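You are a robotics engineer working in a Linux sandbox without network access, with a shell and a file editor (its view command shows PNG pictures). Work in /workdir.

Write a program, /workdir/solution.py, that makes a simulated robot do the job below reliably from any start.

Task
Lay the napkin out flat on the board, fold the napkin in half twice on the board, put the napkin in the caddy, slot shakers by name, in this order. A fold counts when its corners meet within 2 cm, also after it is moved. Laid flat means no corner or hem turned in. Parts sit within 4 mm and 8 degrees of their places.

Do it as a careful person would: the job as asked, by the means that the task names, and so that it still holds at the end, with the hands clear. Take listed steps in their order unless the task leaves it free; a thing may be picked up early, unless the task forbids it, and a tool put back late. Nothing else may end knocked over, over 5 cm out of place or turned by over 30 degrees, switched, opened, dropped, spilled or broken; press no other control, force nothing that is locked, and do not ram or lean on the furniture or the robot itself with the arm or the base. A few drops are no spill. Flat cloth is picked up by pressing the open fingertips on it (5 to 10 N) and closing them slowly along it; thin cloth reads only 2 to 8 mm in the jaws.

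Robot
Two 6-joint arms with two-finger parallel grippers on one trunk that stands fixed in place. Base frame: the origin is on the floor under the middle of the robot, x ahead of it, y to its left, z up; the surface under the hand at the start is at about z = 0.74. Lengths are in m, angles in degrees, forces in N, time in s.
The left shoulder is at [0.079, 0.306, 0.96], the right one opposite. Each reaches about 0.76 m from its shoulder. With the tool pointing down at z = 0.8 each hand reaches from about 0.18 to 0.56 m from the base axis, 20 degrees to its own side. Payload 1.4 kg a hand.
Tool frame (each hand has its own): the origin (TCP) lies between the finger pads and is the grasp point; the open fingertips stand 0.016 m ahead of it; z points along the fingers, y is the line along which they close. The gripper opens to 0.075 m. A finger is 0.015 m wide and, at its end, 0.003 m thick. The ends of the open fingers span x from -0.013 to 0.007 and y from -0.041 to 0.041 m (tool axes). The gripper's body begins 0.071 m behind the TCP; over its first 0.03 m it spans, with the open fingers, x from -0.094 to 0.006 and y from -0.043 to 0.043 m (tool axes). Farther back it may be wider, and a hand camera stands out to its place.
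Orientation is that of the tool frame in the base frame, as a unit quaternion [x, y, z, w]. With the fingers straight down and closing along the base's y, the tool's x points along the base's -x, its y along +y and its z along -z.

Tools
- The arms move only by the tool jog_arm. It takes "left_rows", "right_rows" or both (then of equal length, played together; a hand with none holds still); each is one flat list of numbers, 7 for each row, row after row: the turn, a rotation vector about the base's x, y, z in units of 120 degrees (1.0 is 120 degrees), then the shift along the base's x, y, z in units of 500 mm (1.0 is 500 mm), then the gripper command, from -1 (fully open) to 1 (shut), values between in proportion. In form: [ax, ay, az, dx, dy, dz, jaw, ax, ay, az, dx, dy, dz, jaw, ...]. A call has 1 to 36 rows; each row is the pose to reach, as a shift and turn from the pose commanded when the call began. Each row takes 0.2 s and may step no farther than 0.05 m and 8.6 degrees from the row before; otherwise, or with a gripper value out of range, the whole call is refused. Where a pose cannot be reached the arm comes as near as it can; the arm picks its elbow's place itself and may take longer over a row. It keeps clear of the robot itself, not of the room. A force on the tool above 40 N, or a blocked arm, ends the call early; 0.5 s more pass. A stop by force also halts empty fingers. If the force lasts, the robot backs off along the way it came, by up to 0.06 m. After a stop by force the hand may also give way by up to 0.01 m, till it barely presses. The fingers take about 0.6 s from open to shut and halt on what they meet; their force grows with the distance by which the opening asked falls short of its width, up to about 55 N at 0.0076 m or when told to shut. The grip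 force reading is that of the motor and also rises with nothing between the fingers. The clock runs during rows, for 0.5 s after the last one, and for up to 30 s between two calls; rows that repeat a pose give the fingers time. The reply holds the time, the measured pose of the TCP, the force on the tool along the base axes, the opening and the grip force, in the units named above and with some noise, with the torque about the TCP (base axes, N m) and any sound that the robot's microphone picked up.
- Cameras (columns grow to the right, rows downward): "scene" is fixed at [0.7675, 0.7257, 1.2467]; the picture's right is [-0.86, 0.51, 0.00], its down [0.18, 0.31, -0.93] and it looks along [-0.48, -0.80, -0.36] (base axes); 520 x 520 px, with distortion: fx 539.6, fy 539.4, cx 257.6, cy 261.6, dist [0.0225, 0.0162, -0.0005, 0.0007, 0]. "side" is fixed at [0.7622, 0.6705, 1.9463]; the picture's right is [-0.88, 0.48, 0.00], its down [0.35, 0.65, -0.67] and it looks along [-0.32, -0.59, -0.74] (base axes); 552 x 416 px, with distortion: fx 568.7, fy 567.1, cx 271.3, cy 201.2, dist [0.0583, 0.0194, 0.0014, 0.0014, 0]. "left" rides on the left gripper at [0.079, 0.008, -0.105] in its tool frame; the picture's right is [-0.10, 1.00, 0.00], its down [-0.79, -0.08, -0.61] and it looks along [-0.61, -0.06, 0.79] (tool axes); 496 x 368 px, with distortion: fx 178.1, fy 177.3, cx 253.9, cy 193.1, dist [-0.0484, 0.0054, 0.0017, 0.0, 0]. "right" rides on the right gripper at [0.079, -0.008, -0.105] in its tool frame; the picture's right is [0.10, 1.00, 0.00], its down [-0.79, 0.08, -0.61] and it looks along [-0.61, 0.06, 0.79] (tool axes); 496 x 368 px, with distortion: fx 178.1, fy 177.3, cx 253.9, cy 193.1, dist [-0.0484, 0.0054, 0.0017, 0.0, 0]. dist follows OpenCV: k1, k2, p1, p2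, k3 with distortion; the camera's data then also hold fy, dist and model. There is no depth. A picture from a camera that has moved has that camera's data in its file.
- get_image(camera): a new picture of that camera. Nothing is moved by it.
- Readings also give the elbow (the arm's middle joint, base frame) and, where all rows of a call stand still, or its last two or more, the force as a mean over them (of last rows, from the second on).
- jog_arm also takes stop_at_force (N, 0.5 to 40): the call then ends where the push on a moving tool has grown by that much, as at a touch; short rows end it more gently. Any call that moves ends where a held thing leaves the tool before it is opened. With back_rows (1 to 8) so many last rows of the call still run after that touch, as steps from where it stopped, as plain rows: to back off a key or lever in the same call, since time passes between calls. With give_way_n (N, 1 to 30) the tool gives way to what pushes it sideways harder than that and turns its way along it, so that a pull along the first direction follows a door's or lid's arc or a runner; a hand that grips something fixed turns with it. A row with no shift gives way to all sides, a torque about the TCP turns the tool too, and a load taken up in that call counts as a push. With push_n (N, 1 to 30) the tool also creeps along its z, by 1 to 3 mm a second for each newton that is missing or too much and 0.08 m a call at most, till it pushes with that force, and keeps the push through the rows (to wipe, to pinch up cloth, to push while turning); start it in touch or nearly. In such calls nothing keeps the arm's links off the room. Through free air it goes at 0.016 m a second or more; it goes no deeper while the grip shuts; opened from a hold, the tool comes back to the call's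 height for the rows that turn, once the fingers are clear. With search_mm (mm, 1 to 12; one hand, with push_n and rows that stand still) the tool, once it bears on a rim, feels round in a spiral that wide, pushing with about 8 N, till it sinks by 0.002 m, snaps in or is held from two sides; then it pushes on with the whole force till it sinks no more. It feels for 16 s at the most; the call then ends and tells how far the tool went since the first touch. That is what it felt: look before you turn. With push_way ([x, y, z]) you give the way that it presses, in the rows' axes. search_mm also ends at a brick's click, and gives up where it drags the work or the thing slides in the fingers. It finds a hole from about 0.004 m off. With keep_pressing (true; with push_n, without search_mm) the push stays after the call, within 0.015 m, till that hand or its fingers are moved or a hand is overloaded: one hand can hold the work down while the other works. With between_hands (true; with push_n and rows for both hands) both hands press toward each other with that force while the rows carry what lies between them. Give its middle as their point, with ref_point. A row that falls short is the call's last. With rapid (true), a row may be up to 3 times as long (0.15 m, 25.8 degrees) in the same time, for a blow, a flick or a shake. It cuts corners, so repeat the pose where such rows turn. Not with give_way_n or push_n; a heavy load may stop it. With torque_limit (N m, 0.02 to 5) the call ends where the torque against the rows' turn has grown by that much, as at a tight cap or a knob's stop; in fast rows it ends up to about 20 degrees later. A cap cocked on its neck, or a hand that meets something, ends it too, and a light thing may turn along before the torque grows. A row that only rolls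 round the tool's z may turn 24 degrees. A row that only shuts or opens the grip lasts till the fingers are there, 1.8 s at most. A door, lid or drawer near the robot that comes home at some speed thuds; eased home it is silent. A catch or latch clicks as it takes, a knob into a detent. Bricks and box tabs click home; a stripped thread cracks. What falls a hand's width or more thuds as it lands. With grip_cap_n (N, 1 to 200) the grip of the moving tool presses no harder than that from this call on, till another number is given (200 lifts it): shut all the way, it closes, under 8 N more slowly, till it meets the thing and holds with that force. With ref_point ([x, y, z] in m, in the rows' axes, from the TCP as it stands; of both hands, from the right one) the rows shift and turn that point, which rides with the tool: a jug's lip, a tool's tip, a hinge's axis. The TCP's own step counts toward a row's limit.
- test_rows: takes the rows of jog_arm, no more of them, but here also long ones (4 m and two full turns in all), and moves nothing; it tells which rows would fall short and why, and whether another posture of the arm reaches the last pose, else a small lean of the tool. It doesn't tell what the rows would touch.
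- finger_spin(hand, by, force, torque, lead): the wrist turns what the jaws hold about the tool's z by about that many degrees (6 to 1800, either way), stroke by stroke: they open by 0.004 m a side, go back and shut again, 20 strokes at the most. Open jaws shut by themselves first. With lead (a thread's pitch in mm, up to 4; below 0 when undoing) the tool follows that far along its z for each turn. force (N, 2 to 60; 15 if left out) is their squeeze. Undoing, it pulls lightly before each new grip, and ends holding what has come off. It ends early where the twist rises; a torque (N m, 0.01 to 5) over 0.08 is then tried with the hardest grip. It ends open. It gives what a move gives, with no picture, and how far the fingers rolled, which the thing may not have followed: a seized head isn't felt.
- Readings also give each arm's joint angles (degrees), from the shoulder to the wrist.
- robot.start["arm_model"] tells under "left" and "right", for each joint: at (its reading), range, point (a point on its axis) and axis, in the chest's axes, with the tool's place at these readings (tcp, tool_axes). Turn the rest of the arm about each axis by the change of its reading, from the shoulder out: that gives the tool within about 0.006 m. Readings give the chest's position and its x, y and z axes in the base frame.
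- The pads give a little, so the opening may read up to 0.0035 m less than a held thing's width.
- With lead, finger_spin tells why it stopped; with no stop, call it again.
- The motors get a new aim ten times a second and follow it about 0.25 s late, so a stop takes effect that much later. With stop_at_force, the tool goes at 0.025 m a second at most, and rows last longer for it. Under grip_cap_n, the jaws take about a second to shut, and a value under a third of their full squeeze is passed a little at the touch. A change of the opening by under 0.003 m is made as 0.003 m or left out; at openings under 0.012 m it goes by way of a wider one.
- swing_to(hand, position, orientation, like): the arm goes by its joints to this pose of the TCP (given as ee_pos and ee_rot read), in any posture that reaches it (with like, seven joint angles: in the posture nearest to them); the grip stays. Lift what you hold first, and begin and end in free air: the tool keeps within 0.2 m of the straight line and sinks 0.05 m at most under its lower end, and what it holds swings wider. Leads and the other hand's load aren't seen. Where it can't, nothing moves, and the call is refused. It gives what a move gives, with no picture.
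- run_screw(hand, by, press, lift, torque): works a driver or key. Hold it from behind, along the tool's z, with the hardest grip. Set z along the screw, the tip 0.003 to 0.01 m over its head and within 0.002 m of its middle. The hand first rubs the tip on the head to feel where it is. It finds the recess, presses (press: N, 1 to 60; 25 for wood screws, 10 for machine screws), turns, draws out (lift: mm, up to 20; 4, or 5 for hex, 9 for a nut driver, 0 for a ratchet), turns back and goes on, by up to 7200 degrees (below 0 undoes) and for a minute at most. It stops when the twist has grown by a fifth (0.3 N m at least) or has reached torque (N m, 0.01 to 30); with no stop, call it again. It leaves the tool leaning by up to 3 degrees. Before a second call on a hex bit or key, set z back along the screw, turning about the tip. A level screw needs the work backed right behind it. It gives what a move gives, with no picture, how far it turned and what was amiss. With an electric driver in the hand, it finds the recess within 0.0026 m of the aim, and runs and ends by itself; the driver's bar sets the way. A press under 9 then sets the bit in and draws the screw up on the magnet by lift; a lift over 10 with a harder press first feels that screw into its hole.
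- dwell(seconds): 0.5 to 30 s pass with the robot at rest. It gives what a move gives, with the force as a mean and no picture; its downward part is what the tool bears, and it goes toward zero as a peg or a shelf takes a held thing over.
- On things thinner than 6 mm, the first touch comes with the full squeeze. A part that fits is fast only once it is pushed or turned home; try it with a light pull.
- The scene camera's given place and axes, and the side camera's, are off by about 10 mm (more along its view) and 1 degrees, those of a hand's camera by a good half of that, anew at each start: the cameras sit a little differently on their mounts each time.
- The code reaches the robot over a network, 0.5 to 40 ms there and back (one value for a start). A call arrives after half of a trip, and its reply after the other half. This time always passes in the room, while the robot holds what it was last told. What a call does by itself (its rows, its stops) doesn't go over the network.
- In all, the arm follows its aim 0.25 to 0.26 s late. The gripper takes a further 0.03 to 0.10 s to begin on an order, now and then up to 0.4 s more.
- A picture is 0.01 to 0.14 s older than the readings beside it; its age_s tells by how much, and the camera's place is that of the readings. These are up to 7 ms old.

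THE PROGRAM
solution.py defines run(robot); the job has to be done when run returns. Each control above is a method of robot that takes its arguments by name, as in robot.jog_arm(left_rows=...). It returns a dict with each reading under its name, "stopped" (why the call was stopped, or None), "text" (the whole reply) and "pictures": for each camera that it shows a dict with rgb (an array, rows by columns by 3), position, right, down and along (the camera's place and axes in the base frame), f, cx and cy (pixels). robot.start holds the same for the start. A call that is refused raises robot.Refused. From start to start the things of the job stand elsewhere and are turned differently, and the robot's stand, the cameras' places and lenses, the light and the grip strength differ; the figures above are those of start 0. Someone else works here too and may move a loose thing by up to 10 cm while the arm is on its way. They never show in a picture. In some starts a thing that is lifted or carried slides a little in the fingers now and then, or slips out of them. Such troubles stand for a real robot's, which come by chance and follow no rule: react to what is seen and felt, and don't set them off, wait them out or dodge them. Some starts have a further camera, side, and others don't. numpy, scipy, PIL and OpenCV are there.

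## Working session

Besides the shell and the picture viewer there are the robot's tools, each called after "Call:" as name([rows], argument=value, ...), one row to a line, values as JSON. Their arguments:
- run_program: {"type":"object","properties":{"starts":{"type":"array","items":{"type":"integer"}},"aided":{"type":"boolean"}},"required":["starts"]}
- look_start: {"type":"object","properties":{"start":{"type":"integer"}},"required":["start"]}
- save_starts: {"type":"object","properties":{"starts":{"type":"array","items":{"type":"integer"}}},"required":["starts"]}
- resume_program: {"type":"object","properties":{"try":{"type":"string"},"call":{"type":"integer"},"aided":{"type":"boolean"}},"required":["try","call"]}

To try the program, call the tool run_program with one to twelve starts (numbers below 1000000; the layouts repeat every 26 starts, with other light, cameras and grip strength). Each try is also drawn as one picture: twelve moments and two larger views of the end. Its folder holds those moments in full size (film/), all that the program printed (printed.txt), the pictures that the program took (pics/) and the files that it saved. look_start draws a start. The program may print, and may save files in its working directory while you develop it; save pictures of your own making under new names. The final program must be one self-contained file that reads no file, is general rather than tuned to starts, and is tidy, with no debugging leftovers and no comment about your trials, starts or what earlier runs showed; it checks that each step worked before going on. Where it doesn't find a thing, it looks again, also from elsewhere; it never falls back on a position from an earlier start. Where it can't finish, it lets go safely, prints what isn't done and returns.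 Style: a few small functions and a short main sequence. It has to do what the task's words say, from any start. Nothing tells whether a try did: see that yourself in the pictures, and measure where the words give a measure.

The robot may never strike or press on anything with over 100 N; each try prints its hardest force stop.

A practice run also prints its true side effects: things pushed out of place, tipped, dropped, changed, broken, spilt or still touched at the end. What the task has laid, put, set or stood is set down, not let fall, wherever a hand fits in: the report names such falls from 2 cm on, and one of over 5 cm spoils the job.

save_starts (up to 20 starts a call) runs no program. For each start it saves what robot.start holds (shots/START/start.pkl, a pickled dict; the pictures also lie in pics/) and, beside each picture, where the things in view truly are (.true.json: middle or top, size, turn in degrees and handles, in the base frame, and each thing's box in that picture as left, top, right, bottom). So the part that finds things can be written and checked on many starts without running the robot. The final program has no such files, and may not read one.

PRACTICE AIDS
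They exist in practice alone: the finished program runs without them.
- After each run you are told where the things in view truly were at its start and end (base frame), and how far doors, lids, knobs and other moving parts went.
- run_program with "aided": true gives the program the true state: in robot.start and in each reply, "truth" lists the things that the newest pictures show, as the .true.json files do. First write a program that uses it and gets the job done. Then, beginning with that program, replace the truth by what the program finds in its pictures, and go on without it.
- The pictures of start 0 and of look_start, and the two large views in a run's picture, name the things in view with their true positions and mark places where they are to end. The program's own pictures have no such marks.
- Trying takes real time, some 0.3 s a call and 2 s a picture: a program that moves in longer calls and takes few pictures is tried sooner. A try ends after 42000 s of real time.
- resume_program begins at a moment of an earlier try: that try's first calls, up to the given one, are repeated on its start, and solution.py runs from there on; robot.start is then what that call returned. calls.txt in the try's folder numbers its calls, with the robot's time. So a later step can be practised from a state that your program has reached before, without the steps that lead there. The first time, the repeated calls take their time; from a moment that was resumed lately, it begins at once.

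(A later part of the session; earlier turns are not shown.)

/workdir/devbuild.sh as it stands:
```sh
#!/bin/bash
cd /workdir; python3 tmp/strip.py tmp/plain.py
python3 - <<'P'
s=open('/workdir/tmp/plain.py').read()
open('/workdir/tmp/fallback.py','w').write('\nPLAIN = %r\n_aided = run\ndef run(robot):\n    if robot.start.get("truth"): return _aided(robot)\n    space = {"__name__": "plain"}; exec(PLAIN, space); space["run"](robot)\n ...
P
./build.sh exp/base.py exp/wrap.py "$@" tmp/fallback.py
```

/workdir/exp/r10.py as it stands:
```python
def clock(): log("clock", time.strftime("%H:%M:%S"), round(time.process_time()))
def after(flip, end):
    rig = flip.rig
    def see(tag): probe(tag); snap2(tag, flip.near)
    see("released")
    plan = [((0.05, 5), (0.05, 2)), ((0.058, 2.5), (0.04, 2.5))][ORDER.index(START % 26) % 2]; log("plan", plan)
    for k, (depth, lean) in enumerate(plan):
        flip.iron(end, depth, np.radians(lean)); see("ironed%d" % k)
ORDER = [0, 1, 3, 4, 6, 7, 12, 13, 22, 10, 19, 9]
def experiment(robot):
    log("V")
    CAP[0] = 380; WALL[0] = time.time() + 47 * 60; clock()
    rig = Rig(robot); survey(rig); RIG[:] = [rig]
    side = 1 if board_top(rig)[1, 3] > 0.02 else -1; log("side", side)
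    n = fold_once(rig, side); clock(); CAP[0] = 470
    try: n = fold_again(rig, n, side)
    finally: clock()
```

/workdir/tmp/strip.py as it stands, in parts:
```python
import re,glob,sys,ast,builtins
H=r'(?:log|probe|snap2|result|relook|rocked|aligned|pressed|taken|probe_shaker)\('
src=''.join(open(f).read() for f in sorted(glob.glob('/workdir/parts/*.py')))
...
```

```bash
cd /workdir; cat parts/62_folds*
```

```text
# ---------------------------------------------------------------- folding

HEM_X = 0.255                                      # a hem nearer to the robot than this is hard to pinch
# The way of the held hem, ahead and up from where it is to end: the cloth hangs free, then its lower half is laid down.
HANGING = np.array([-0.09, 0, 0.335])
LANDING = np.array([[-0.065, 0, 0.3], [0.005, 0, 0.255], [0.07, 0, 0.195], [0.145, 0, 0.125]])
TURNED_BACK = np.array([0.1, 0, 0.1])
LOWERING = np.array([[0.07, 0, 0.082], [0.038, 0, 0.058]])
LAYING = np.array([[0.015, 0, 0.03], [0, 0, 0.012]])
PIN_LEAN = np.radians(5)                           # of a hand that smooths a corner out, onto its inner finger
PIN_REACH = 0.455                                  # how far from its base it can lean like that
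# Where the fingertips end, from the middle of the lower hem, by the side toward which the second fold goes.
HEM_AIMS = {-1: np.array([[0.025, 0.14, 0], [0.001, -0.148, 0]]), 1: np.array([[0.02, 0.144, 0], [0.005, -0.148, 0]])}
STRIP, SQUARE = (NAPKIN_SIDE / 2, NAPKIN_SIDE), (NAPKIN_SIDE / 2, NAPKIN_SIDE / 2)
TRAIL = 0.137                                      # a sliding cloth swings round a point this far behind the fingertips
SWUNG = -65                                        # where the closed corner is to point, for the way to the caddy
FLIP_HEIGHT = 0.115
FLIP_SPAN = 0.138                                  # between the fingertips that hold an end of the doubled napkin
PIN_AIM = (0.014, -0.014)                          # where the near fingertips come down, from the corner below them
FLIP_REACH = 0.66                                  # how far from its base a leaning hand can still hold a corner


def push_away(rig, napkin):
    """Slides the flat napkin till both hands have room at its near hem, clear of the shakers; returns it as it lies."""
    for _ in range(3):
        short = HEM_X - napkin.corners[1:3, 0].min()
        if short < 0.01:
            break
        step = np.array([short + 0.01, board_top(rig)[1, 3] + 0.142 - napkin.corners[1, 1], 0])
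        start = onto_board(rig, napkin.side_middle(3) - 0.07 * AHEAD, short + 0.03)
        stroke(rig, start, start + step)
        napkin = see_napkin(rig)
    return napkin


def hem_frame(left, right):
    """The frame at the middle of a near hem, from its corners."""
    return pose((left + right) / 2, yawed(heading_of(left - right) - 90))


def grips_at(rig, frame, tips):
    """The hands as they are turned now, in the axes of this frame, with their fingertips at these points of it."""
    turns = {hand: frame[:3, :3].T @ rig.tool(hand)[:3, :3] for hand in tips}
    return {hand: pose(tips[hand] - R @ TIP, R) for hand, R in turns.items()}


def paths_through(stations):
    """The hands' paths through stations, each a frame and the two hands' poses in it."""
    return {hand: [frame @ grips[hand] for frame, grips in stations] for hand in HANDS}


def move_hem(rig, stations, speed, taut=None):
    if rig.go(paths_through(stations), speed, taut) or not holds_cloth(rig, HANDS):
        raise Unfinished("the napkin was lost while it was being folded")


def lower_half(rig, hands):
    """That part of the held napkin which lies on the board."""
    below = napkin_on_board(rig, [rig.look(hand) for hand in hands])
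    if below is None:
        raise Unfinished("the lower half of the napkin is not to be seen")
    return below


def lower_hem(rig):
    below = lower_half(rig, HANDS)
    return hem_frame(below.farthest(direction(135)), below.farthest(direction(-135)))


def drape(rig, grips, side):
    """Lets the held napkin hang and lays its lower half well on the board; returns the frame of that half's hem."""
    middle = board_top(rig)[:3, 3]
    wished = at_height([max(middle[0] - 0.145, 0.325), middle[1] + 0.009 * side - 0.005], BOARD_Z)
    corner = wished + 0.143 * LEFT
    wished -= np.clip(rig.distance("left", corner) - PIN_REACH, 0, 0.033) * direction(rig.bearing("left", corner))
    place, way_up = wished + [0.02, 0.012, 0], []
    for _ in range(3):
        move_hem(rig, [(pose(place + step), grips) for step in (*way_up, HANGING, *LANDING, TURNED_BACK)], 0.1, LEFT)
        hem = lower_hem(rig)
        astray = hem[:3, 3] - wished
        log("astray", mm(astray))
        if abs(astray[1]) < 0.025 and hem[0, 3] > middle[0] - 0.175:
            break
        place, way_up = place - astray * [0.4, 0.8, 0], [np.array([0.08, 0, 0.17]), np.array([0.01, 0, 0.26])]
    return hem


def lay_hem(rig, hem, grips, pinches):
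    """Lays the held hem on the one below. The left hand smooths its corner out and pins it while the right draws the hem straight."""
    grips = {**grips, "left": leaned(grips["left"], 1.2 * PIN_LEAN * np.cross(direction(135), UP))}
    stretch = np.linalg.norm(apply(grips["left"], TIP) - apply(grips["right"], TIP)) - np.linalg.norm(rig.tip("left") - rig.tip("right")); log("slack1", round(stretch * 1000))
    eased = {hand: shifted(T, -side_of(hand) * max(stretch, 0) / 2 * LEFT) for hand, T in grips.items()}
    move_hem(rig, [(hem @ pose(step), eased) for step in LOWERING], 0.06, LEFT)
    hem = lower_hem(rig)
    move_hem(rig, [(hem @ pose(step), eased) for step in LAYING], 0.06)
    rig.settle({hand: hem @ pose(LAYING[-1]) @ T for hand, T in eased.items()}, 0.002, tries=1); probe("placed")
    smooth_down(rig, {"left": pinches["left"]})
    corner = lower_half(rig, ["right"]).farthest(hem[:3, :3] @ direction(-135))
    moved = np.clip(apply(np.linalg.inv(hem), corner)[1] + 0.157, -0.01, 0.002); log("moved", mm(apply(np.linalg.inv(hem), corner)))
    rig.settle({"right": hem @ pose(LAYING[-1] + moved * LEFT) @ grips["right"]}, 0.003, tries=1); probe("straight")


def first_fold(rig, napkin, side, depth):
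    """Lifts the flat napkin by its near corners and lays it down doubled; returns whether it stayed in the hands."""
    left, right = napkin.corners[1:3]
    hem = hem_frame(left, right)
    # The weave gives differently at the two corners: the left is pushed in along its diagonal, the right pleated.
    pinches = {"left": hem_pinch(left, hem[:3, :3] @ direction(135), depth, 45, 0),
               "right": pleat(right, hem[:3, :3] @ direction(45), 45, 0.012, 0.045)}
    try:
        if not pick_up(rig, pinches):
            return False
        left_tip, right_tip = HEM_AIMS[side]
        grips = grips_at(rig, hem, {"left": left_tip + (depth - 0.027) * direction(-45), "right": right_tip})
        move_hem(rig, [(hem @ pose([0.04, 0, 0.17]), grips)], 0.1)
        lay_hem(rig, drape(rig, grips, side), grips, pinches)
    except Unfinished as trouble:
        log("TROUBLE", trouble); probe("lost")
        return False
    finally:
        let_go(rig, pinches)
    return True


def fold_once(rig, side):
    """Lays the napkin flat and folds it in half, open toward the robot; returns it as it lies."""
    for depth in (0.027, 0.027, 0.029, 0.031, 0.027, 0.034):
        if first_fold(rig, push_away(rig, lay_flat(rig)), side, depth):
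            TAG[0] = "strip"
            strip = see_napkin(rig, STRIP); result(rig, "strip")
            if strip.misfit(*STRIP) < 2:
                return strip
    raise Unfinished("the napkin is not folded in half")


class Flip:
    """Turning one end of the doubled napkin over onto the other like a page; `side` is 1 to the left, -1 to the right."""

    def __init__(self, rig, strip, side):
        self.rig, self.side, self.pinches, self.lifted_from = rig, side, {}, {}
        self.near, self.far = HANDS[::self.side]
        self.corners = strip.corners[[1, 0] if self.side < 0 else [2, 3]]
        self.yaw = hem_frame(strip.corners[:2].mean(0), strip.corners[2:].mean(0))[:3, :3]

    def step(self, ahead, along, up):
        return np.array([ahead, self.side * along, up])

    def near_grip(self, turned, lean, toward=25):
        """The near hand about its fingertips; it turns so that the held corner ends up pointing outward."""
        upright = tool_pose(np.zeros(3), self.side * (90 * turned - 45))
        return leaned(upright, np.radians(lean) * np.cross(direction(-self.side * toward), UP))

    def move(self, steps, far_tip, speed, taut=None):
        """Takes the held end through steps of (frame, share of the near hand's turn, of the far one's)."""
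        ways = [[(frame, {self.near: self.near_grip(near_turned, lean), self.far: tool_pose(far_tip, self.side * (45 - 75 * far_turned))})
                 for frame, near_turned, far_turned in steps] for lean in (32, 39, 46, 24)]
        move_hem(self.rig, next((way for way in ways if self.rig.have_room(paths_through(way), taut)), ways[0]), speed, taut)

    def take_open_corner(self, depth):
        """Pinches the open corner and lifts it a little; returns whether both layers came along."""
        rig, hand, outward = self.rig, self.near, self.yaw @ unit(self.step(-1, -1, 0))
        self.pinches[hand] = hem_pinch(self.corners[0], outward, depth, -45 * self.side, 0.002)
        if not pick_up(rig, self.pinches, 0.012):
            return False
        low, spot = rig.tool(hand), at_height(rig.tip(hand), BOARD_Z); probe("heldA")
        raised = {hand: shifted(low, spot + 0.05 * UP - 0.03 * outward - rig.tip(hand))}
        rig.go(raised, 0.08); TAG[0] = "peek"
        rig.settle(raised, 0.01, tries=2)
        seen = napkin_on_board(rig, [rig.look(hand)])
        both = seen is not None and (seen.farthest(outward) - spot) @ outward < -0.006; both = peeked(rig, hand, seen, spot, outward, both)
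        rig.go({hand: pose(spot + 0.012 * UP, self.yaw) @ self.near_grip(0, 32) if both else low}, 0.1)
        return both and holds_cloth(rig, [hand])

    def make_room(self, target):
        """Leans the near hand away till the far one has room for this pose."""
        rig = self.rig
        for lean in (39, 46):
            if not rig.have_room(rig.ways({self.far: target})):
                rig.go({self.near: pose(at_height(rig.tip(self.near), BOARD_Z + 0.016), self.yaw) @ self.near_grip(0, lean)}, 0.1); log("made room", lean)

    def take_closed_corner(self):
        """Takes the other corner of that end; returns whether it is held."""
        rig, hand, outward = self.rig, self.far, self.yaw @ unit(self.step(1, -1, 0))
        for depth in (0.027, 0.031, 0.035):
            target = hem_pinch(self.corners[1], outward, depth, 45 * self.side).pose(rig, hand)
            self.make_room(shifted(target, -0.006 * AHEAD))
            rig.travel({hand: shifted(target, 0.07 * UP)})
            seen = napkin_on_board(rig, [rig.look(hand)])
            if seen and np.linalg.norm(seen.farthest(outward) - self.corners[1]) < 0.045:
                self.corners[1] = seen.farthest(outward)
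            pinch = {hand: hem_pinch(self.corners[1], outward, depth, 45 * self.side, 0.002)}
            if pick_up(rig, pinch, 0.012):
                self.pinches.update(pinch)
                return True
            let_go(rig, pinch)
        return False

    def pull(self, start):
        """How far the cloth has to be drawn back for the far hand to reach the end of the flip."""
        def cost(pull):
            fold, end = apply(start, pull + [self.step(-0.075, 0.07, 0), self.step(FLIP_SPAN, 0.215, 0)])
            astray = np.linalg.norm(onto_board(self.rig, fold, 0.005) - fold) + max(0.25 - fold[0], 0)
            return max(self.rig.distance(self.far, end) - FLIP_REACH, 0) + 3 * astray + 0.1 * np.linalg.norm(pull)

        return min((self.step(-x, -y, 0) for x in np.arange(0, 0.061, 0.01) for y in np.arange(0, 0.121, 0.01)), key=cost)

    def lift(self):
        """Lifts the held end, with the hem between the hands taut, till it has just tipped toward the other end."""
        self.lifted_from = {hand: self.rig.tool(hand) for hand in HANDS}
        start = pose(at_height(self.rig.tip(self.near), BOARD_Z), self.yaw)
        lead, pull = self.side * apply(np.linalg.inv(start), self.rig.tip(self.far))[1], self.pull(start); log("span", mm(apply(np.linalg.inv(start), self.rig.tip(self.far))), "pull", mm(pull))
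        steps = [(0.035 * UP, 0, 0), (0.075 * UP, 0.45, 0), (pull + FLIP_HEIGHT * UP, 1, 0), (pull + self.step(0, 0.06, FLIP_HEIGHT), 1, 0.3)]
        self.move([(start @ pose(step), *turned) for step, *turned in steps],
                  self.step(FLIP_SPAN, np.clip(lead - 0.012, -0.03, 0), 0.005), 0.1)

    def lay_back(self):
        """Takes the end back to where it was lifted from, which straightens the doubled napkin again."""
        steps = (self.step(0, 0.03, 0.08), self.step(0, -0.015, 0.005))
        if self.lifted_from:
            self.rig.go({hand: [shifted(T, step) for step in steps] for hand, T in self.lifted_from.items()}, 0.1)

    def lower_end(self):
        """The frame at the open corner of the end that lies on the board."""
        below = lower_half(self.rig, [self.near])
        corner, closed = (below.farthest(self.yaw @ self.step(x, 1, 0)) for x in (-1, 1))
        hem = below.outline[np.abs(np.linalg.norm(below.outline - corner, axis=1) - 0.06) < 0.04]
        hem = hem[np.abs((hem - corner) @ unit(closed - corner)) < 0.02]
        yaws = [heading_of(closed - corner)] + ([heading_of(fit_line(hem)) + 90] if len(hem) > 30 else []); log("end yaws", np.round(wrap(np.array(yaws), 180)))
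        return pose(corner, yawed(np.clip(np.mean(wrap(np.array(yaws), 180)), -20, 20)))

    def aim(self, end, short, height):
        """The frame of the near fingertips, this short of their place over the lower end and this high."""
        return end @ pose(self.step(PIN_AIM[0] - 0.005, PIN_AIM[1] + 0.003 - short, height))

    def seen_again(self, end, reach):
        """The frame of the lower end, moved by up to this much to where its corner is now."""
        corner = corner_near(self.rig, self.rig.look(self.near), end[:3, 3], end[:3, :3] @ self.step(-1, 1, 0), reach); log("lower", mm(end[:3, 3] - board_top(self.rig)[:3, 3]), mm(corner - end[:3, 3]))
        return pose(corner, end[:3, :3])

    def lay_over(self):
        """Carries the held end over to the other one; returns the frame of that."""
        end, far_tip = self.lower_end(), FLIP_SPAN * AHEAD
        steps = ((0.1, FLIP_HEIGHT, 0.7), (0.07, 0.097, 1), (0.04, 0.065, 1))
        self.move([(self.aim(end, short, height), 1, turned) for short, height, turned in steps], far_tip, 0.1, end[:3, 0]); probe("mid")
        end = self.seen_again(end, 0.07)
        self.move([(self.aim(end, *step), 1, 1) for step in ((0.015, 0.04), (0, 0.022))], far_tip, 0.07, end[:3, 0]); probe("low")
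        return end

    def free_closed_corner(self):
        """The far hand brushes its corner out and leaves, turning its camera away from the near hand."""
        rig, hand = self.rig, self.far
        rig.grip({hand: 0.03}, rows=4)
        height = BOARD_Z + 0.015 * (1 + abs(rig.tool(hand)[2, 1]))
        crowded = np.linalg.norm(rig.tip(hand) - rig.tip(self.near)) < 0.11
        rig.go({hand: shifted(rig.tool(hand), self.step(0.015, 0.02 * (not crowded), height - rig.tip(hand)[2]))}, 0.08)
        for way in (((0.015, -0.01, 0.03), (0.025, -0.06, 0.055)), ((0.01, -0.04, 0.005), (0.02, -0.08, 0.03))):
            path = [shifted(leaned(rig.tool(hand), self.side * roll * UP), self.step(*step))
                    for roll, step in zip((0.25, 0.5, 0.5), (*way, (0.02, -0.15, 0.11)))]
            if not rig.go({hand: path}):
                break

    def set_open_corner(self, end):
        """The near hand pins its corner on the one below and smooths it out."""
        rig, hand, end = self.rig, self.near, self.seen_again(end, 0.03); probe("freeE")
        pinch = hem_pinch(end[:3, 3], end[:3, :3] @ unit(self.step(-1, 1, 0)), 0.027, 45 * self.side, -0.039 * PIN_LEAN)
        T = pinch.pose(rig, hand)
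        down = rig.eased(hand, shifted(T, apply(end, self.step(*PIN_AIM, 0.016)) - apply(T, TIP)))
        rig.go({hand: down}, 0.05)
        rig.settle({hand: down}, tries=2); probe("downA"); snap2("downA", hand)
        smooth_down(rig, {hand: pinch})
        return end

    def iron(self, end, depth, lean):
        """One finger pins the layers farther in, while the other strokes the curled corner out."""
        rig, hand, outward = self.rig, self.near, end[:3, :3] @ unit(self.step(-1, 1, 0))
        pinch = hem_pinch(end[:3, 3], outward, depth, 45 * self.side, -(depth + 0.012) * lean)
        T = pinch.pose(rig, hand)
        down = rig.eased(hand, shifted(T, end[:3, 3] - depth * outward + 0.02 * UP - apply(T, TIP)))
        rig.openings[hand] = 0.0
        rig.go({hand: [shifted(down, 0.03 * UP), down]}, 0.05)
        rig.settle({hand: down}, 0.003, tries=1)
        smooth_down(rig, {hand: pinch})
        rig.rise([hand], BOARD_Z + 0.05, 0.1)


def second_fold(rig, strip, side, depth):
    """Folds the doubled napkin over; returns whether it stayed in the hands."""
    flip = Flip(rig, strip, side)
    if not all_on_board(rig, flip.corners, 0.015):
        step = max((onto_board(rig, corner, 0.032) - corner for corner in flip.corners), key=np.linalg.norm)
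        start = strip.middle + unit(step) * [0.045, 0.09, 0]
        stroke(rig, start, start + step); log("slid", mm(step))
        return False
    try:
        if not flip.take_open_corner(depth) or not flip.take_closed_corner():
            return False
        probe("heldE")
        flip.lift(); probe("top2"); snap2("top2", flip.near)
        end = flip.lay_over()
        flip.free_closed_corner()
        end = flip.set_open_corner(end)
        rig.rise([flip.near], BOARD_Z + 0.05, 0.1); after(flip, end)
    except Unfinished as trouble:
        log("TROUBLE", trouble); probe("lost")
        flip.lay_back()
        return False
    finally:
        let_go(rig, flip.pinches)
    return True


def fold_again(rig, strip, side):
    """Folds the doubled napkin in half once more; returns it as it lies."""
    for depth in (0.029, 0.033, 0.03, 0.036, 0.033, 0.04):
        shape = SQUARE if second_fold(rig, strip, side, depth) else STRIP; TAG[0] = "square" if shape == SQUARE else "again"
        strip = see_napkin(rig, shape); result(rig, TAG[0])
        if strip.misfit(*SQUARE) < 1.5:
            return strip
        if strip.misfit(*STRIP) > 2:
            break
    raise Unfinished("the napkin is not folded twice")


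# ---------------------------------------------------------------- putting the napkin away

def in_compartment(rig, points, margin):
    local = apply(np.linalg.inv(compartment(rig)), points)
    return (np.abs(local[..., :2]) < COMPARTMENT_SIZE / 2 - margin).all()


def swing_round(rig, napkin, closed):
    """Slides the folded napkin by its closed corner away from the caddy's rim and round; returns where that corner went."""
    start = napkin.farthest(direction(closed)) - 0.028 * direction(closed)
    pivot = start - TRAIL * direction(closed)
    end = pivot + TRAIL * direction(SWUNG)
    pivot = pivot + max((onto_board(rig, end, 0.06) - end)[1], 0) * (LEFT + 0.5 * AHEAD)
    arc = [onto_board(rig, pivot + TRAIL * direction(heading), 0.03) for heading in np.linspace(closed, SWUNG, 8)]
    return stroke(rig, start, arc, turning=SWUNG - closed)


def draw_into_caddy(rig, napkin, closed):
    """Takes the folded napkin by its closed corner and draws it low over the rim into the caddy."""
    inside, outward = compartment(rig), direction(closed)
    corner = napkin.farthest(outward)
    hand = min(HANDS, key=lambda hand: max(rig.distance(hand, corner), rig.distance(hand, inside[:3, 3])))
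    pinches = {hand: hem_pinch(corner, outward, 0.04, 0, 0.002)}
    try:
        if pick_up(rig, pinches, 0.022):
            probe("heldC")
            tip = rig.tip(hand)
            way = direction(heading_of(inside[:3, 3] - tip))
            end, R = inside[:3, 3] + 0.083 * way, yawed(wrap(heading_of(way) - closed)) @ rig.tool(hand)[:3, :3]
            path = [at_height(tip + share * (end - tip), z) for share, z in ((0.15, 0.795), (0.8, 0.795), (1, 0.762))]
            rig.go({hand: [pose(point - R @ TIP, R) for point in path]}, 0.07); probe("carried")
            rig.grip({hand: 0.026}, rows=4)
    finally:
        let_go(rig, pinches)


def put_in_caddy(rig, napkin, side):
    """Brings the folded napkin into the caddy with its closed corner ahead, which keeps its layers together."""
    closed = napkin.yaw - 45 * side
    for _ in range(7):
        closed += wrap(napkin.yaw + 45 - closed, 90); log("closed", round(closed), "truly", closed_truly(rig))
        corner = napkin.farthest(direction(closed))
        spot, inside = corner - 0.028 * direction(closed), at_height(compartment(rig)[:3, 3], BOARD_Z)
        if in_compartment(rig, spot, 0.02) or in_compartment(rig, napkin.middle, 0.03):
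            start = napkin.middle if in_compartment(rig, napkin.middle, 0.03) else spot
            stroke(rig, start, inside + 0.9 * (start - napkin.middle))
        elif closed > -28:
            end = swing_round(rig, napkin, closed); TAG[0] = "swivelled"
            napkin = see_napkin(rig); result(rig, "swivelled")
            closed = heading_of(end - napkin.middle)
            continue
        elif not all_on_board(rig, [corner], 0.016):
            stroke(rig, napkin.middle, napkin.middle + onto_board(rig, corner, 0.03) - corner)
            napkin = see_napkin(rig)
            continue
        else:
            draw_into_caddy(rig, napkin, closed)
        napkin = see_napkin_at_caddy(rig); result(rig, "caddy")
        if in_compartment(rig, napkin.outline, -0.012):
            return
    raise Unfinished("the napkin is not in the caddy")
```

```bash
cd /workdir; sed -i 's/|taken|probe_shaker)/|taken|probe_shaker|after)/' tmp/strip.py; cat tmp/strip.py | head -30; cat tmp/mk5.py; cat parts/60_cloth.py
```

```text
import re,glob,sys,ast,builtins
H=r'(?:log|probe|snap2|result|relook|rocked|aligned|pressed|taken|probe_shaker|after)\('
src=''.join(open(f).read() for f in sorted(glob.glob('/workdir/parts/*.py')))
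out=[]
for l in src.split('\n'):
    if re.match(r'\s*(?:%s|TAG\[0\] =|if .*: log\()'%H,l): continue
    out.append(re.sub(r'; (?:%s|TAG\[0\] =|both = peeked\().*$'%H,'',l))
s='\n'.join(out).replace('except Unfinished as trouble:','except Unfinished:')
tree=ast.parse(s)
defined=set(dir(builtins))
for n in ast.walk(tree):
    if isinstance(n,(ast.FunctionDef,ast.ClassDef)): defined.add(n.name)
    elif isinstance(n,ast.Name) and isinstance(n.ctx,ast.Store): defined.add(n.id)
    elif isinstance(n,ast.arg): defined.add(n.arg)
    elif isinstance(n,ast.alias): defined.add(n.asname or n.name)
    elif isinstance(n,ast.ExceptHandler) and n.name: defined.add(n.name)
used={n.id for n in ast.walk(tree) if isinstance(n,ast.Name) and isinstance(n.ctx,ast.Load)}|{n.attr for n in ast.walk(tree) if isinstance(n,ast.Attribute)}
print('undefined',{n.id for n in ast.walk(tree) if isinstance(n,ast.Name) and isinstance(n.ctx,ast.Load)}-defined, file=sys.stderr)
print('unused',[n.name for n in ast.walk(tree) if isinstance(n,(ast.FunctionDef,ast.ClassDef)) and n.name not in used and n.name[0]!='_']+[t.id for n in tree.body if isinstance(n,ast.Assign) for x in n.targets for t in ast.walk(x) if isinstance(t,ast.Name) and t.id not in used], file=sys.stderr)
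open(sys.argv[1],'w').write(s)
s=open('/workdir/tmp/mk4.py').read().replace("0.055 else -1,0.027,0)","0.02 else -1,0.027)").replace("0.055","0.02")
exec(s)


# ---------------------------------------------------------------- handling the napkin

SLIDE = ([0, 13, 27, 45], [0, 0.003, 0.015, 0.02])  # tilts, and how far fingers that are pressed down at them slide ahead
SOFT_CORNER = np.array([0, 0.012, 0, 0])           # the weave lets the near left corner tuck under most easily


def pressing(newtons):
    return {"push_n": newtons, "push_way": [0, 0, -1]}


class Pinch:
    """Two places for the open fingertips; `share` is how much of the way between them the first finger goes."""

    def __init__(self, first, second, facing, share=0.5):
        self.middle, self.across = (first + second) / 2, unit((second - first) * [1, 1, 0])
        self.bite, self.slope = np.linalg.norm(second - first), np.arcsin(unit(second - first)[2])
        self.heading = facing + wrap(heading_of(self.across) + 90 - facing, 180)
        self.drift = (share - 0.5) * self.across

    def pose(self, rig, hand):
        """The most upright pose for this pinch that the arm reaches and that keeps the fingers' broad roots above the shakers."""
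        roots = self.middle + 0.09 * direction(self.heading)
        least = 9 if roots[1] > board_top(rig)[1, 3] + BOARD_SIZE[1] / 2 else 0
        poses = [leaned(tool_pose(self.middle - np.interp(tilt, *SLIDE) * direction(self.heading), self.heading, tilt),
                        self.slope * np.cross(self.across, UP)) for tilt in range(least, 48, 3)]
        return next((T for T in poses if rig.reaches(hand, T) and rig.reaches(hand, shifted(T, 0.04 * UP))),
                    rig.eased(hand, poses[0]))

    def rows(self, openings):
        """Rows in which the jaws go through these openings while the fingers keep to their shares."""
        return [(np.r_[self.drift * (openings[0] - opening), 0, 0, 0], opening) for opening in openings[1:]]


def hem_pinch(hem, outward, depth, facing, slope=0.004):
    """One finger holds the cloth down; the other, on the bare board, pushes all layers of the hem up to it."""
    return Pinch(hem - depth * outward + slope * UP, hem + 0.012 * outward, facing, share=0)


def pleat(corner, inward, facing, inset, bite):
    """Both fingers, on the bare board beside a corner, push its two hems together."""
    middle, across = corner + inset * inward, np.cross(inward, UP)
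    return Pinch(middle - bite / 2 * across, middle + bite / 2 * across, facing)


def level(rig, hands, rows=10):
    """Presses the open fingertips down and rocks each hand toward its finger that bears nothing yet."""
    rig.grip({hand: rig.openings[hand] for hand in hands}, rows=rows, **pressing(9))
    axes = {hand: rig.read_pose(hand)[:3, 0] for hand in hands}
    gains, before = np.ones(len(axes)), 0
    for _ in range(7):
        torques = np.array([axis @ rig.reading[hand + "_torque"] for hand, axis in axes.items()])
        rocked(rig, axes)
        if np.abs(torques).max() < 0.05:
            break
        gains, before = np.where(torques * before < 0, 0.6, 1) * gains, torques
        rocks = gains * np.clip(0.11 * torques, -0.022, 0.022)
        rig.jog({hand: [(np.r_[0, 0, 0, rock * axes[hand]], rig.openings[hand])] * 2 for hand, rock in zip(axes, rocks)}, **pressing(9))


def pick_up(rig, pinches, height=0.024):
    """Presses the fingertips on the cloth and closes them; returns whether every hand holds some."""
    board = board_top(rig)
    poses = {hand: pinch.pose(rig, hand) for hand, pinch in pinches.items()}
    rig.openings.update({hand: pinch.bite for hand, pinch in pinches.items()})
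    if rig.travel({hand: shifted(T, 0.05 * UP) for hand, T in poses.items()}):
        return False
    views = [rig.look(hand) for hand in pinches]
    above = {hand: shifted(board_top(rig) @ np.linalg.inv(board) @ T, 0.013 * UP) for hand, T in poses.items()}
    if rig.go(above, 0.1):
        return False
    rig.settle(above)
    level(rig, pinches)
    steps = np.r_[np.linspace(1, 0, int(max(pinch.bite for pinch in pinches.values()) / 0.0042) + 1), 0, 0, 0]
    if rig.jog({hand: pinch.rows(pinch.bite * steps) for hand, pinch in pinches.items()}, **pressing(7)):
        rig.grip(dict.fromkeys(pinches, 0.0), rows=3)
    rig.jog({hand: [(np.r_[0.01 * k * UP, 0, 0, 0], 0.0) for k in (1, 2)] for hand in pinches})
    rig.rise(pinches, BOARD_Z + height, 0.05)
    rig.busy |= set(pinches)
    return holds_cloth(rig, pinches)


def holds_cloth(rig, hands):
    return all(0.0006 < rig.gap(hand) < 0.0075 for hand in hands)


def smooth_down(rig, pinches):
    """Presses the held cloth on what lies below and opens the jaws the way they closed, which smooths it out."""
    rig.grip(dict.fromkeys(pinches, 0.0), rows=8, **pressing(4)); probe("pinned")
    rig.jog({hand: pinch.rows(np.r_[0, np.linspace(0.013, pinch.bite, 8), pinch.bite]) for hand, pinch in pinches.items()}, **pressing(4)); probe("smoothed")


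def let_go(rig, pinches, height=CLEAR_Z):
    """Brings what the hands still hold down to the board, opens the jaws the way they closed and lifts them away."""
    high = [hand for hand in pinches if holds_cloth(rig, [hand]) and rig.tip(hand)[2] > BOARD_Z + 0.045]
    if high:
        rig.go({hand: shifted(rig.tool(hand), onto_board(rig, rig.tip(hand), 0.03) + 0.012 * UP - rig.tip(hand)) for hand in high}, 0.1)
    shut = {hand: pinch for hand, pinch in pinches.items() if rig.openings[hand] == 0}
    if shut:
        rig.jog({hand: pinch.rows(np.r_[0, np.linspace(0.013, pinch.bite, 5), pinch.bite]) for hand, pinch in shut.items()})
    rig.rise(pinches, height, 0.1)
    rig.busy -= set(pinches)


def onto_board(rig, point, margin):
    """The nearest point of the board's top that keeps this margin to its edges."""
    board, play = board_top(rig), BOARD_SIZE[:2] / 2 - margin
    return apply(board, [*np.clip(apply(np.linalg.inv(board), at_height(point, BOARD_Z))[:2], -play, play), 0])


def all_on_board(rig, points, margin):
    return all(np.linalg.norm(onto_board(rig, point, margin) - point) < 1e-4 for point in points)


def place_on_board(rig, size, wished):
    """The frame of the place nearest to `wished` where a cloth of this size lies well on the board."""
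    return pose(onto_board(rig, wished, np.divide(size, 2) + 0.016), board_top(rig)[:3, :3])


def stroke(rig, start, *legs, turning=0):
    """Presses the shut fingertips on the cloth and slides it along legs of one or more points; returns where they ended."""
    points = np.vstack([start, *legs])
    hand = min(HANDS, key=lambda hand: max(rig.distance(hand, point) for point in points))
    far = max(points, key=lambda point: rig.distance(hand, point))
    heading = 0 if rig.distance(hand, far) < 0.58 else rig.bearing(hand, far) - 90 * side_of(hand)
    if turning:
        heading = rig.bearing(hand, points.mean(0)) - turning / 2
    above = {hand: shifted(rig.eased(hand, tool_pose(far + 0.015 * UP, heading)), start - far)}
    rig.openings[hand] = 0.0
    if not rig.travel(above):
        rig.settle(above, 0.002)
        rig.grip({hand: 0.0}, rows=8, **pressing(5))
        for leg in map(np.atleast_2d, legs):
            rolls = np.radians(np.linspace(0, -turning, len(leg) + 1)[1:])
            path = [shifted(rig.tool(hand), (point - rig.tip(hand)) * [1, 1, 0]) @ pose(0, turn(roll * UP)) for point, roll in zip(leg, rolls)]
            if rig.go({hand: path}, 0.06, **pressing(3)) or \
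                    rig.go({hand: shifted(rig.tool(hand), (leg[-1] - rig.tip(hand)) * [0.7, 0.7, 0])}, 0.06, **pressing(3)):
                break
    end = rig.tip(hand)
    rig.rise([hand], BOARD_Z + 0.03, 0.08)
    return end


def lies_flat(rig, napkin):
    return napkin.is_flat() and all_on_board(rig, napkin.corners, 0.006)


def draw_corners_out(rig, napkin):
    """Draws each corner that needs it to its place on the board, the farthest first; returns the napkin as it then lies."""
    waiting = np.ones(4)
    for _ in range(4):
        place = place_on_board(rig, NAPKIN_SIDE + 0.01, (0.42, board_top(rig)[1, 3] - 0.005))
        local = apply(np.linalg.inv(place), napkin.corners) * CORNER_SIGNS
        astray = [0.01 * (not all_on_board(rig, [corner], 0.006)) for corner in napkin.corners]
        missing = waiting * (np.linalg.norm(np.maximum(NAPKIN_SIDE / 2 - local[:, :2], 0), axis=1) + astray)
        k = missing.argmax()
        if missing[k] < (0.03 if lies_flat(rig, napkin) else 0.009):
            break
        start = onto_board(rig, napkin.corners[k] + 0.016 * napkin.inward(k), 0.008)
        stroke(rig, start, apply(place, CORNER_SIGNS[k] * (NAPKIN_SIDE / 2 - 0.01)))
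        napkin, waiting[k] = see_napkin(rig), 0
    return napkin


def unroll_corner(rig, napkin, k, tries):
    """Slides a corner out over the board's edge, if there is room, and inward, so that what is tucked under there rolls out."""
    hems = [napkin.corners[(k + step) % 4] - napkin.corners[k] for step in (1, -1)]
    hems = [board_top(rig)[:3, :3] @ direction(90 * round(heading_of(hem) / 90)) for hem in hems]
    ways = []
    for inward, along, shortfall in zip(hems, hems[::-1], napkin.shortfalls()[[k, k - 1]]):
        start = napkin.corners[k] + 0.052 * inward + 0.035 * along
        edge = onto_board(rig, start - 0.3 * inward, 0.009)
        room = inward[1] < 0.5 and edge[0] > 0.2 and rig.distance(rig.nearer(edge), edge) < 0.57
        ways.append((room + shortfall, (start, edge, edge + 0.1 * inward) if room else (start, start + 0.09 * inward)))
    ways.sort(key=lambda way: -way[0]); log("unroll", k, tries, mm(napkin.shortfalls()), mm(ways[tries % 3 == 2][1]))
    stroke(rig, *ways[tries % 3 == 2][1])


def lay_flat(rig):
    """Spreads the napkin by its corners till it lies flat; returns it as it lies."""
    napkin, unrolled = see_napkin(rig), [0] * 4
    for attempt in range(10):
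        napkin = draw_corners_out(rig, napkin)
        if lies_flat(rig, napkin):
            return napkin
        k = np.argmax(napkin.flaws() + SOFT_CORNER - 0.005 * np.array(unrolled))
        if attempt > 2 or napkin.area > 0.8 and not napkin.is_flat() and napkin.angles()[k] > 96:
            unroll_corner(rig, napkin, k, unrolled[k])
            napkin, unrolled[k] = see_napkin(rig), unrolled[k] + 1
    raise Unfinished("the napkin does not lie flat")
```

```bash
cd /workdir; cat tmp/mk4.py | head -60; ./devbuild.sh exp/r10.py; python3 -c "import ast;ast.parse(open('solution.py').read())"; cat parts/40_rig.py
```

```text
exec(open('/workdir/tmp/mock.py').read())
def peeked(*a): return True
def closed_truly(r): return 0
def mm(v): return (np.asarray(v) * 1000).round().astype(int).tolist()
def result(*a): pass
PIN_X=0
def slipping(rig,hand,path): rig.go({hand:path},0.04); probe("slip")
_l=level
def level(rig,hands,rows=10):
    for h in hands: rig.robot.r[h+"_torque"]=np.zeros(3)
    _l(rig,hands,rows)
def log(*a):
    if a[0] in ("unroll","TROUBLE"): OUT.append(str(a[-1]).replace(' ',''))
TAG=[0]
def relook(*a): pass
for k in map(int,sys.argv[1].split(',')):
    rig = make(k); B = board_top(rig)[:3, 3]
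    p = [max(B[0]-0.129,0.345),B[1]-0.005]; strip = rect(p[0], p[0] + 0.15, p[1] - 0.16, p[1] + 0.16)
    full=rect(max(B[0]-0.16,0.255),max(B[0]+0.16,0.573),B[1]-0.16,B[1]+0.16)
    for c,t in ((1,0),(1,1),(3,0),(3,1)): unroll_corner(rig,full,c,t); probe("un")
    napkin_on_board=lambda rig,views: strip
    assert first_fold(rig,full,1 if B[1]>0.055 else -1,0.027,0); probe("f1")
    def napkin_on_board(rig, views):
        if len(rig.busy)<2: return strip
        if not hasattr(rig,"yy"):
            rig.s=-1 if rig.tip("right")[0]<rig.tip("left")[0] else 1; t=rig.tip(HANDS[::rig.s][0]); rig.yy=t[1]+rig.s*0.175; rig.xx=t[0]-0.03
        return rect(rig.xx,rig.xx+0.15,min(rig.yy,rig.yy-rig.s*0.15),max(rig.yy,rig.yy-rig.s*0.15))
    try:
        side=1 if B[1]>0.055 else -1; assert second_fold(rig,strip,side,0.03); closed=-45*side; probe("end"); t=rig.robot.t
        sq=rect(rig.xx,rig.xx+0.155,min(rig.yy,rig.yy-rig.s*0.16),max(rig.yy,rig.yy-rig.s*0.16))
        g=onto_board(rig, compartment(rig)[:3, 3] + 0.04 * AHEAD, 0.125); c=compartment(rig)[:3,3]
        see_napkin=lambda rig: rect(g[0]-0.078,g[0]+0.078,g[1]-0.078,g[1]+0.078)
        see_napkin_at_caddy=lambda rig: rect(c[0]-0.078,c[0]+0.078,c[1]-0.078,c[1]+0.078)
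        put_in_caddy(rig,sq,side); probe("end")
    except Unfinished as e: OUT.append(str(e))
    print(k, B[:2], "%.0fs %.0fs" % (t,rig.robot.t-t), *OUT)
2143 solution.py


# ---------------------------------------------------------------- moving and looking

MOST_ROWS = 36


def twist_between(A, B):
    return np.r_[B[:3, 3] - A[:3, 3], rotvec_of(B[:3, :3] @ A[:3, :3].T)]


def rows_of(steps):
    """Each hand's steps of (shift and turn, opening) in the units of the robot's rows."""
    return {hand + "_rows": [float(value) for twist, opening in hand_steps for value in
                             (*np.degrees(twist[3:]) / 120, *twist[:3] / 0.5, 1 - 2 * min(opening / FULL_OPENING, 1))]
            for hand, hand_steps in steps.items()}


def other(hand):
    return HANDS[hand == "left"]


def side_of(hand):
    return 1 if hand == "left" else -1


class Rig:
    """The robot, commanded and read in true poses."""

    def __init__(self, robot):
        self.robot, self.reading = robot, robot.start
        self.world = World(robot.start)
        self.openings = {hand: robot.start[hand + "_finger_gap"] for hand in HANDS}
        self.loads = {}                             # points round what a hand holds, in its tool axes
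        self.aims = {}                              # the pose, as read, that each hand was last sent to
        self.busy = set()                           # hands that hold cloth
        self.handled = None                         # the name of the shaker that was gripped last
        self.whites = {name: white_of(View(picture)) for name, picture in robot.start["pictures"].items()}

    def joints(self, hand):
        return np.radians(self.reading[hand + "_joint angles"])[Arm.JOINTS]

    def read_pose(self, hand):
        return pose(self.reading[hand + "_ee_pos"], Rotation.from_quat(self.reading[hand + "_ee_rot"]).as_matrix())

    def tool(self, hand):
        return self.world.correction(hand, self.joints(hand)) @ self.read_pose(hand)

    def tip(self, hand):
        return apply(self.tool(hand), TIP)

    def gap(self, hand):
        return self.reading[hand + "_finger_gap"]

    def bearing(self, hand, point):
        return heading_of(np.subtract(point[:2], self.world.arms[hand].base[:2]))

    def distance(self, hand, point):
        return np.linalg.norm(np.subtract(point[:2], self.world.arms[hand].base[:2]))

    def as_read(self, hand, target):
        """The reading that belongs to a true pose."""
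        return np.linalg.inv(self.world.correction(hand, self.world.arms[hand].solve(target)[0])) @ target

    def reaches(self, hand, target):
        return self.world.arms[hand].solve(self.as_read(hand, target), 0.06)[1] < 0.001

    def eased(self, hand, target):
        """The pose, leaned about the fingertips by as little as brings it within reach and clear of the arm's base."""
        tip = apply(target, TIP)
        outward = direction(self.bearing(hand, tip))
        axis, crowding = np.cross(outward, UP), min((0.21 - self.distance(hand, tip)) / 0.05, 1)
        if crowding > 0 and tip[2] < 0.92:
            return leaned(target, -axis * max(np.radians(24) * crowding + np.arcsin(target[:3, 2] @ outward), 0))
        poses = (leaned(target, axis * lean) for lean in np.radians(np.arange(0, 85, 3)))
        return next((T for T in poses if self.reaches(hand, T)), target)

    def allows(self, hand, target):
        """Whether the hand can take this pose without leaning."""
        return self.reaches(hand, target) and np.allclose(self.eased(hand, target), target)

    def jog(self, steps, **options):
        """Plays rows of (shift and turn, opening) for each hand; returns why they ended early, if they did."""
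        self.openings.update({hand: hand_steps[-1][1] for hand, hand_steps in steps.items()})
        self.reading = self.robot.jog_arm(**rows_of(steps), **options)
        return self.reading["stopped"]

    def outset(self, hand, taut):
        """The pose from which a move is reckoned: it makes up for what the last one fell short by, but not along taut cloth."""
        T = self.read_pose(hand)
        return T if taut is None else shifted(T, taut * (taut @ (self.aims[hand] - T)[:3, 3]))

    def route(self, paths, speed, taut):
        """Each hand's poses, as read, at the outset and after each row of the way through its path."""
        paths = {hand: [self.outset(hand, taut)] +
                 [self.as_read(hand, self.eased(hand, T)) for T in np.reshape(path, (-1, 4, 4))] for hand, path in paths.items()}
        poses = {hand: path[:1] for hand, path in paths.items()}
        for k in range(1, len(next(iter(paths.values())))):
            legs = {hand: path[k - 1:k + 1] for hand, path in paths.items()}
            count = max(max(np.linalg.norm(twist_between(A, B)[:3]) / (0.2 * speed),
                            np.linalg.norm(twist_between(A, B)[3:]) / 0.135) for A, B in legs.values())
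            for hand, (A, B) in legs.items():
                poses[hand] += [nudged(A, share * twist_between(A, B)) for share in np.linspace(0, 1, int(count) + 2)[1:]]
        return poses

    def steps_along(self, route):
        return {hand: [(twist_between(poses[0], T), self.openings[hand]) for T in poses[1:]] for hand, poses in route.items()}

    def go(self, paths, speed=0.2, taut=None, **options):
        """Moves the hands together through their poses; returns why the move was stopped, if it was."""
        route = self.route(paths, speed, taut)
        for first in range(0, len(next(iter(route.values()))) - 1, MOST_ROWS):
            part = {hand: poses[first:first + MOST_ROWS + 1] for hand, poses in route.items()}
            self.aims.update({hand: poses[-1] for hand, poses in part.items()})
            if self.jog(self.steps_along(part), **options):
                return self.reading["stopped"]
            if "out of reach" in self.reading["text"] and any(
                    np.linalg.norm((self.read_pose(hand) - poses[-1])[:3, 3]) > 0.02 for hand, poses in part.items()):
                return "out of reach"
        return None

    def have_room(self, paths, taut=None):
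        """Whether the arms can follow these paths without meeting the robot or each other."""
        route = self.route(paths, 0.2, taut)
        kept = np.unique(np.linspace(0, len(next(iter(route.values()))) - 1, MOST_ROWS + 1).round().astype(int))
        route = {hand: [poses[k] for k in kept] for hand, poses in route.items()}
        return "would meet" not in self.robot.test_rows(**rows_of(self.steps_along(route)))["text"]

    def settle(self, targets, tolerance=0.0015, tries=3):
        """Takes out what the joints' friction leaves of a move."""
        for _ in range(tries):
            off = {hand: T for hand, T in targets.items() if np.linalg.norm((self.tool(hand) - T)[:3, 3]) > tolerance}
            if not off or self.go(off):
                break

    def grip(self, openings, rows=1, wait=0, **options):
        """Changes the openings evenly over so many rows, with the hands at rest."""
        steps = {hand: [(np.zeros(6), value) for value in
                        np.r_[[self.openings[hand]] * wait, np.linspace(self.openings[hand], opening, rows + 1)[1:]]]
                 for hand, opening in openings.items()}
        return self.jog(steps, **options)

    def rise(self, hands, height, speed=0.15):
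        """Lifts the fingertips of these hands straight up to this height; returns why that was stopped, if it was."""
        for slack in (0.005, 0.011, 0.011):
            low = {hand: height - self.tip(hand)[2] for hand in hands if self.tip(hand)[2] < height - slack}
            stopped = low and self.go({hand: shifted(self.tool(hand), step * UP) for hand, step in low.items()}, speed)
            if stopped or not low:
                break
        return stopped

    def rest_pose(self, hand):
        heading = 45 * side_of(hand)
        return tool_pose(at_height(self.world.arms[hand].base + 0.3 * direction(heading), 0.97), heading)

    def ways(self, targets, height=CLEAR_Z):
        """Paths to these poses above all that stands on the table; a free hand without one makes way."""
        paths = {}
        for hand in HANDS:
            if hand not in self.busy:
                T = targets.get(hand, self.rest_pose(hand))
                above = self.eased(hand, shifted(T, max(height - apply(T, TIP)[2], 0) * UP))
                paths[hand] = [self.halfway(hand, above), above, T]
        return paths

    def travel(self, targets, height=CLEAR_Z):
        self.rise([hand for hand in HANDS if hand not in self.busy], height)
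        return self.go(self.ways(targets, height))

    def halfway(self, hand, target):
        """The pose halfway to the target, with the wrist turned the way that its joints allow."""
        arm = self.world.arms[hand]
        R = arm.chain((self.joints(hand) + arm.solve(target)[0]) / 2)[0][:3, :3]
        return pose((self.tip(hand) + apply(target, TIP)) / 2 - R @ TIP, R)

    def nearer(self, point):
        return min(HANDS, key=lambda hand: self.distance(hand, point))

    def view_of(self, name, picture):
        view = View(picture)
        view.rgb /= self.whites[name]
        return view

    def picture(self, hand, margin):
        """A picture from a hand's camera, posed as far as the arm's errors are known."""
        view = self.view_of(hand, self.robot.get_image(camera=hand)["pictures"][hand])
        view.given_pose, view.tool_in_camera = view.pose, np.linalg.inv(view.pose) @ self.read_pose(hand)
        view.pose = view.pose @ self.world.mount(hand)
        view.hide_gripper(self.read_pose(hand), self.gap(hand), margin)
        if hand in self.loads:
            view.hide(apply(self.read_pose(hand), self.loads[hand]), 8)
        view.pose = self.world.correction(hand, self.joints(hand)) @ view.pose
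        return view

    def look(self, hand, rough=False):
        """A picture from a hand's camera, with its true pose."""
        view = self.picture(hand, 10 if rough else 3)
        view.edge_counts = self.world.register(hand, view, self.joints(hand), rough)
        view.tool = view.pose @ np.linalg.inv(self.world.mount(hand)) @ view.tool_in_camera
        return view

    def viewing_pose(self, hand, point, height, heading):
        """A pose from which the hand's camera sees the point well clear of the fingers."""
        for tilt in range(0, 50, 5):
            for z in (height, height - 0.03):
                T = tool_pose(at_height(point, z), heading, tilt, held=np.zeros(3))
                ray, camera = T[:3, :3] @ unit([-0.25, 0, 0.97]), apply(T, CAMERA_PLACE)
                T = shifted(T, point - camera - ray * (point[2] - camera[2]) / ray[2])
                T = shifted(T, max(PLATFORM_EDGE[0] + 0.02 - apply(T, CAMERA_PLACE)[0], 0) * AHEAD)
                if self.reaches(hand, T):
                    return T
        return T

    def look_at(self, hand, point, height, heading, rough=False):
        self.travel({hand: self.viewing_pose(hand, point, height, heading)})
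        return self.look(hand, rough)


def board_top(rig):
    return shifted(rig.world.frame("board"), BOARD_SIZE[2] * UP)


def compartment(rig):
    return rig.world.frame("caddy") @ pose(COMPARTMENT_MIDDLE)


def place_roughly(rig, views):
    """Finds the board under the napkin and the caddy beside it; returns whether both were found."""
    napkin = find_checks(views)
    board = None if napkin is None else find_rectangle(views, is_board, BOARD_SIZE, napkin, 0.15)
    caddy = None if board is None else find_rectangle(views, is_caddy, CADDY_SIZE, board, 0.55)
    if caddy is not None:
        rig.world.reset("board", board)
        rig.world.reset("caddy", caddy)
    return caddy is not None


def calibrate(rig, hand):
    """Looks at the board from several poses. In the second, the dark fingertips stand out against the board."""
    seen, fingers_known = [rig.look(hand, rough=True)], False
    middle = board_top(rig)[:3, 3]
    bearing = rig.bearing(hand, middle)
    for short, height, heading in ((0.11, 0.93, bearing), (0.03, 0.93, bearing / 2 - 35), (0.03, 0.95, bearing / 2 + 35)):
        heading = np.clip(heading, bearing - 45, bearing + 45)
        seen.append(rig.look_at(hand, middle - short * direction(bearing), height, heading, rough=not fingers_known))
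        fingers_known = fingers_known or rig.world.register_fingers(hand, seen[0], np.max([view.rgb.max(2) for view in seen], axis=0))


def survey(rig):
    """Finds board and caddy, and calibrates both arms on them."""
    views = [rig.view_of(name, picture) for name, picture in rig.robot.start["pictures"].items()]
    for aim in ((0.42, 0.2), (0.42, -0.2), (0.42, 0.45), (0.42, -0.5), None):
        if place_roughly(rig, views):
            break
        if aim is None:
            raise Unfinished("board and caddy are not to be seen")
        hand = rig.nearer(aim)
        rig.travel({hand: rig.viewing_pose(hand, at_height(aim, BOARD_Z), 1.0, 0)})
        views.append(rig.picture(hand, 10))
    first = rig.nearer(board_top(rig)[:3, 3])
    for hand in (first, other(first)):
        middle = board_top(rig)[:3, 3]
        rig.travel({hand: rig.viewing_pose(hand, middle, 1.0, 0.7 * rig.bearing(hand, middle))})
        if hand == first:
            place_roughly(rig, [rig.picture(hand, 10)] + views[:1])
        calibrate(rig, hand)undefined set()
unused ['iron']
```

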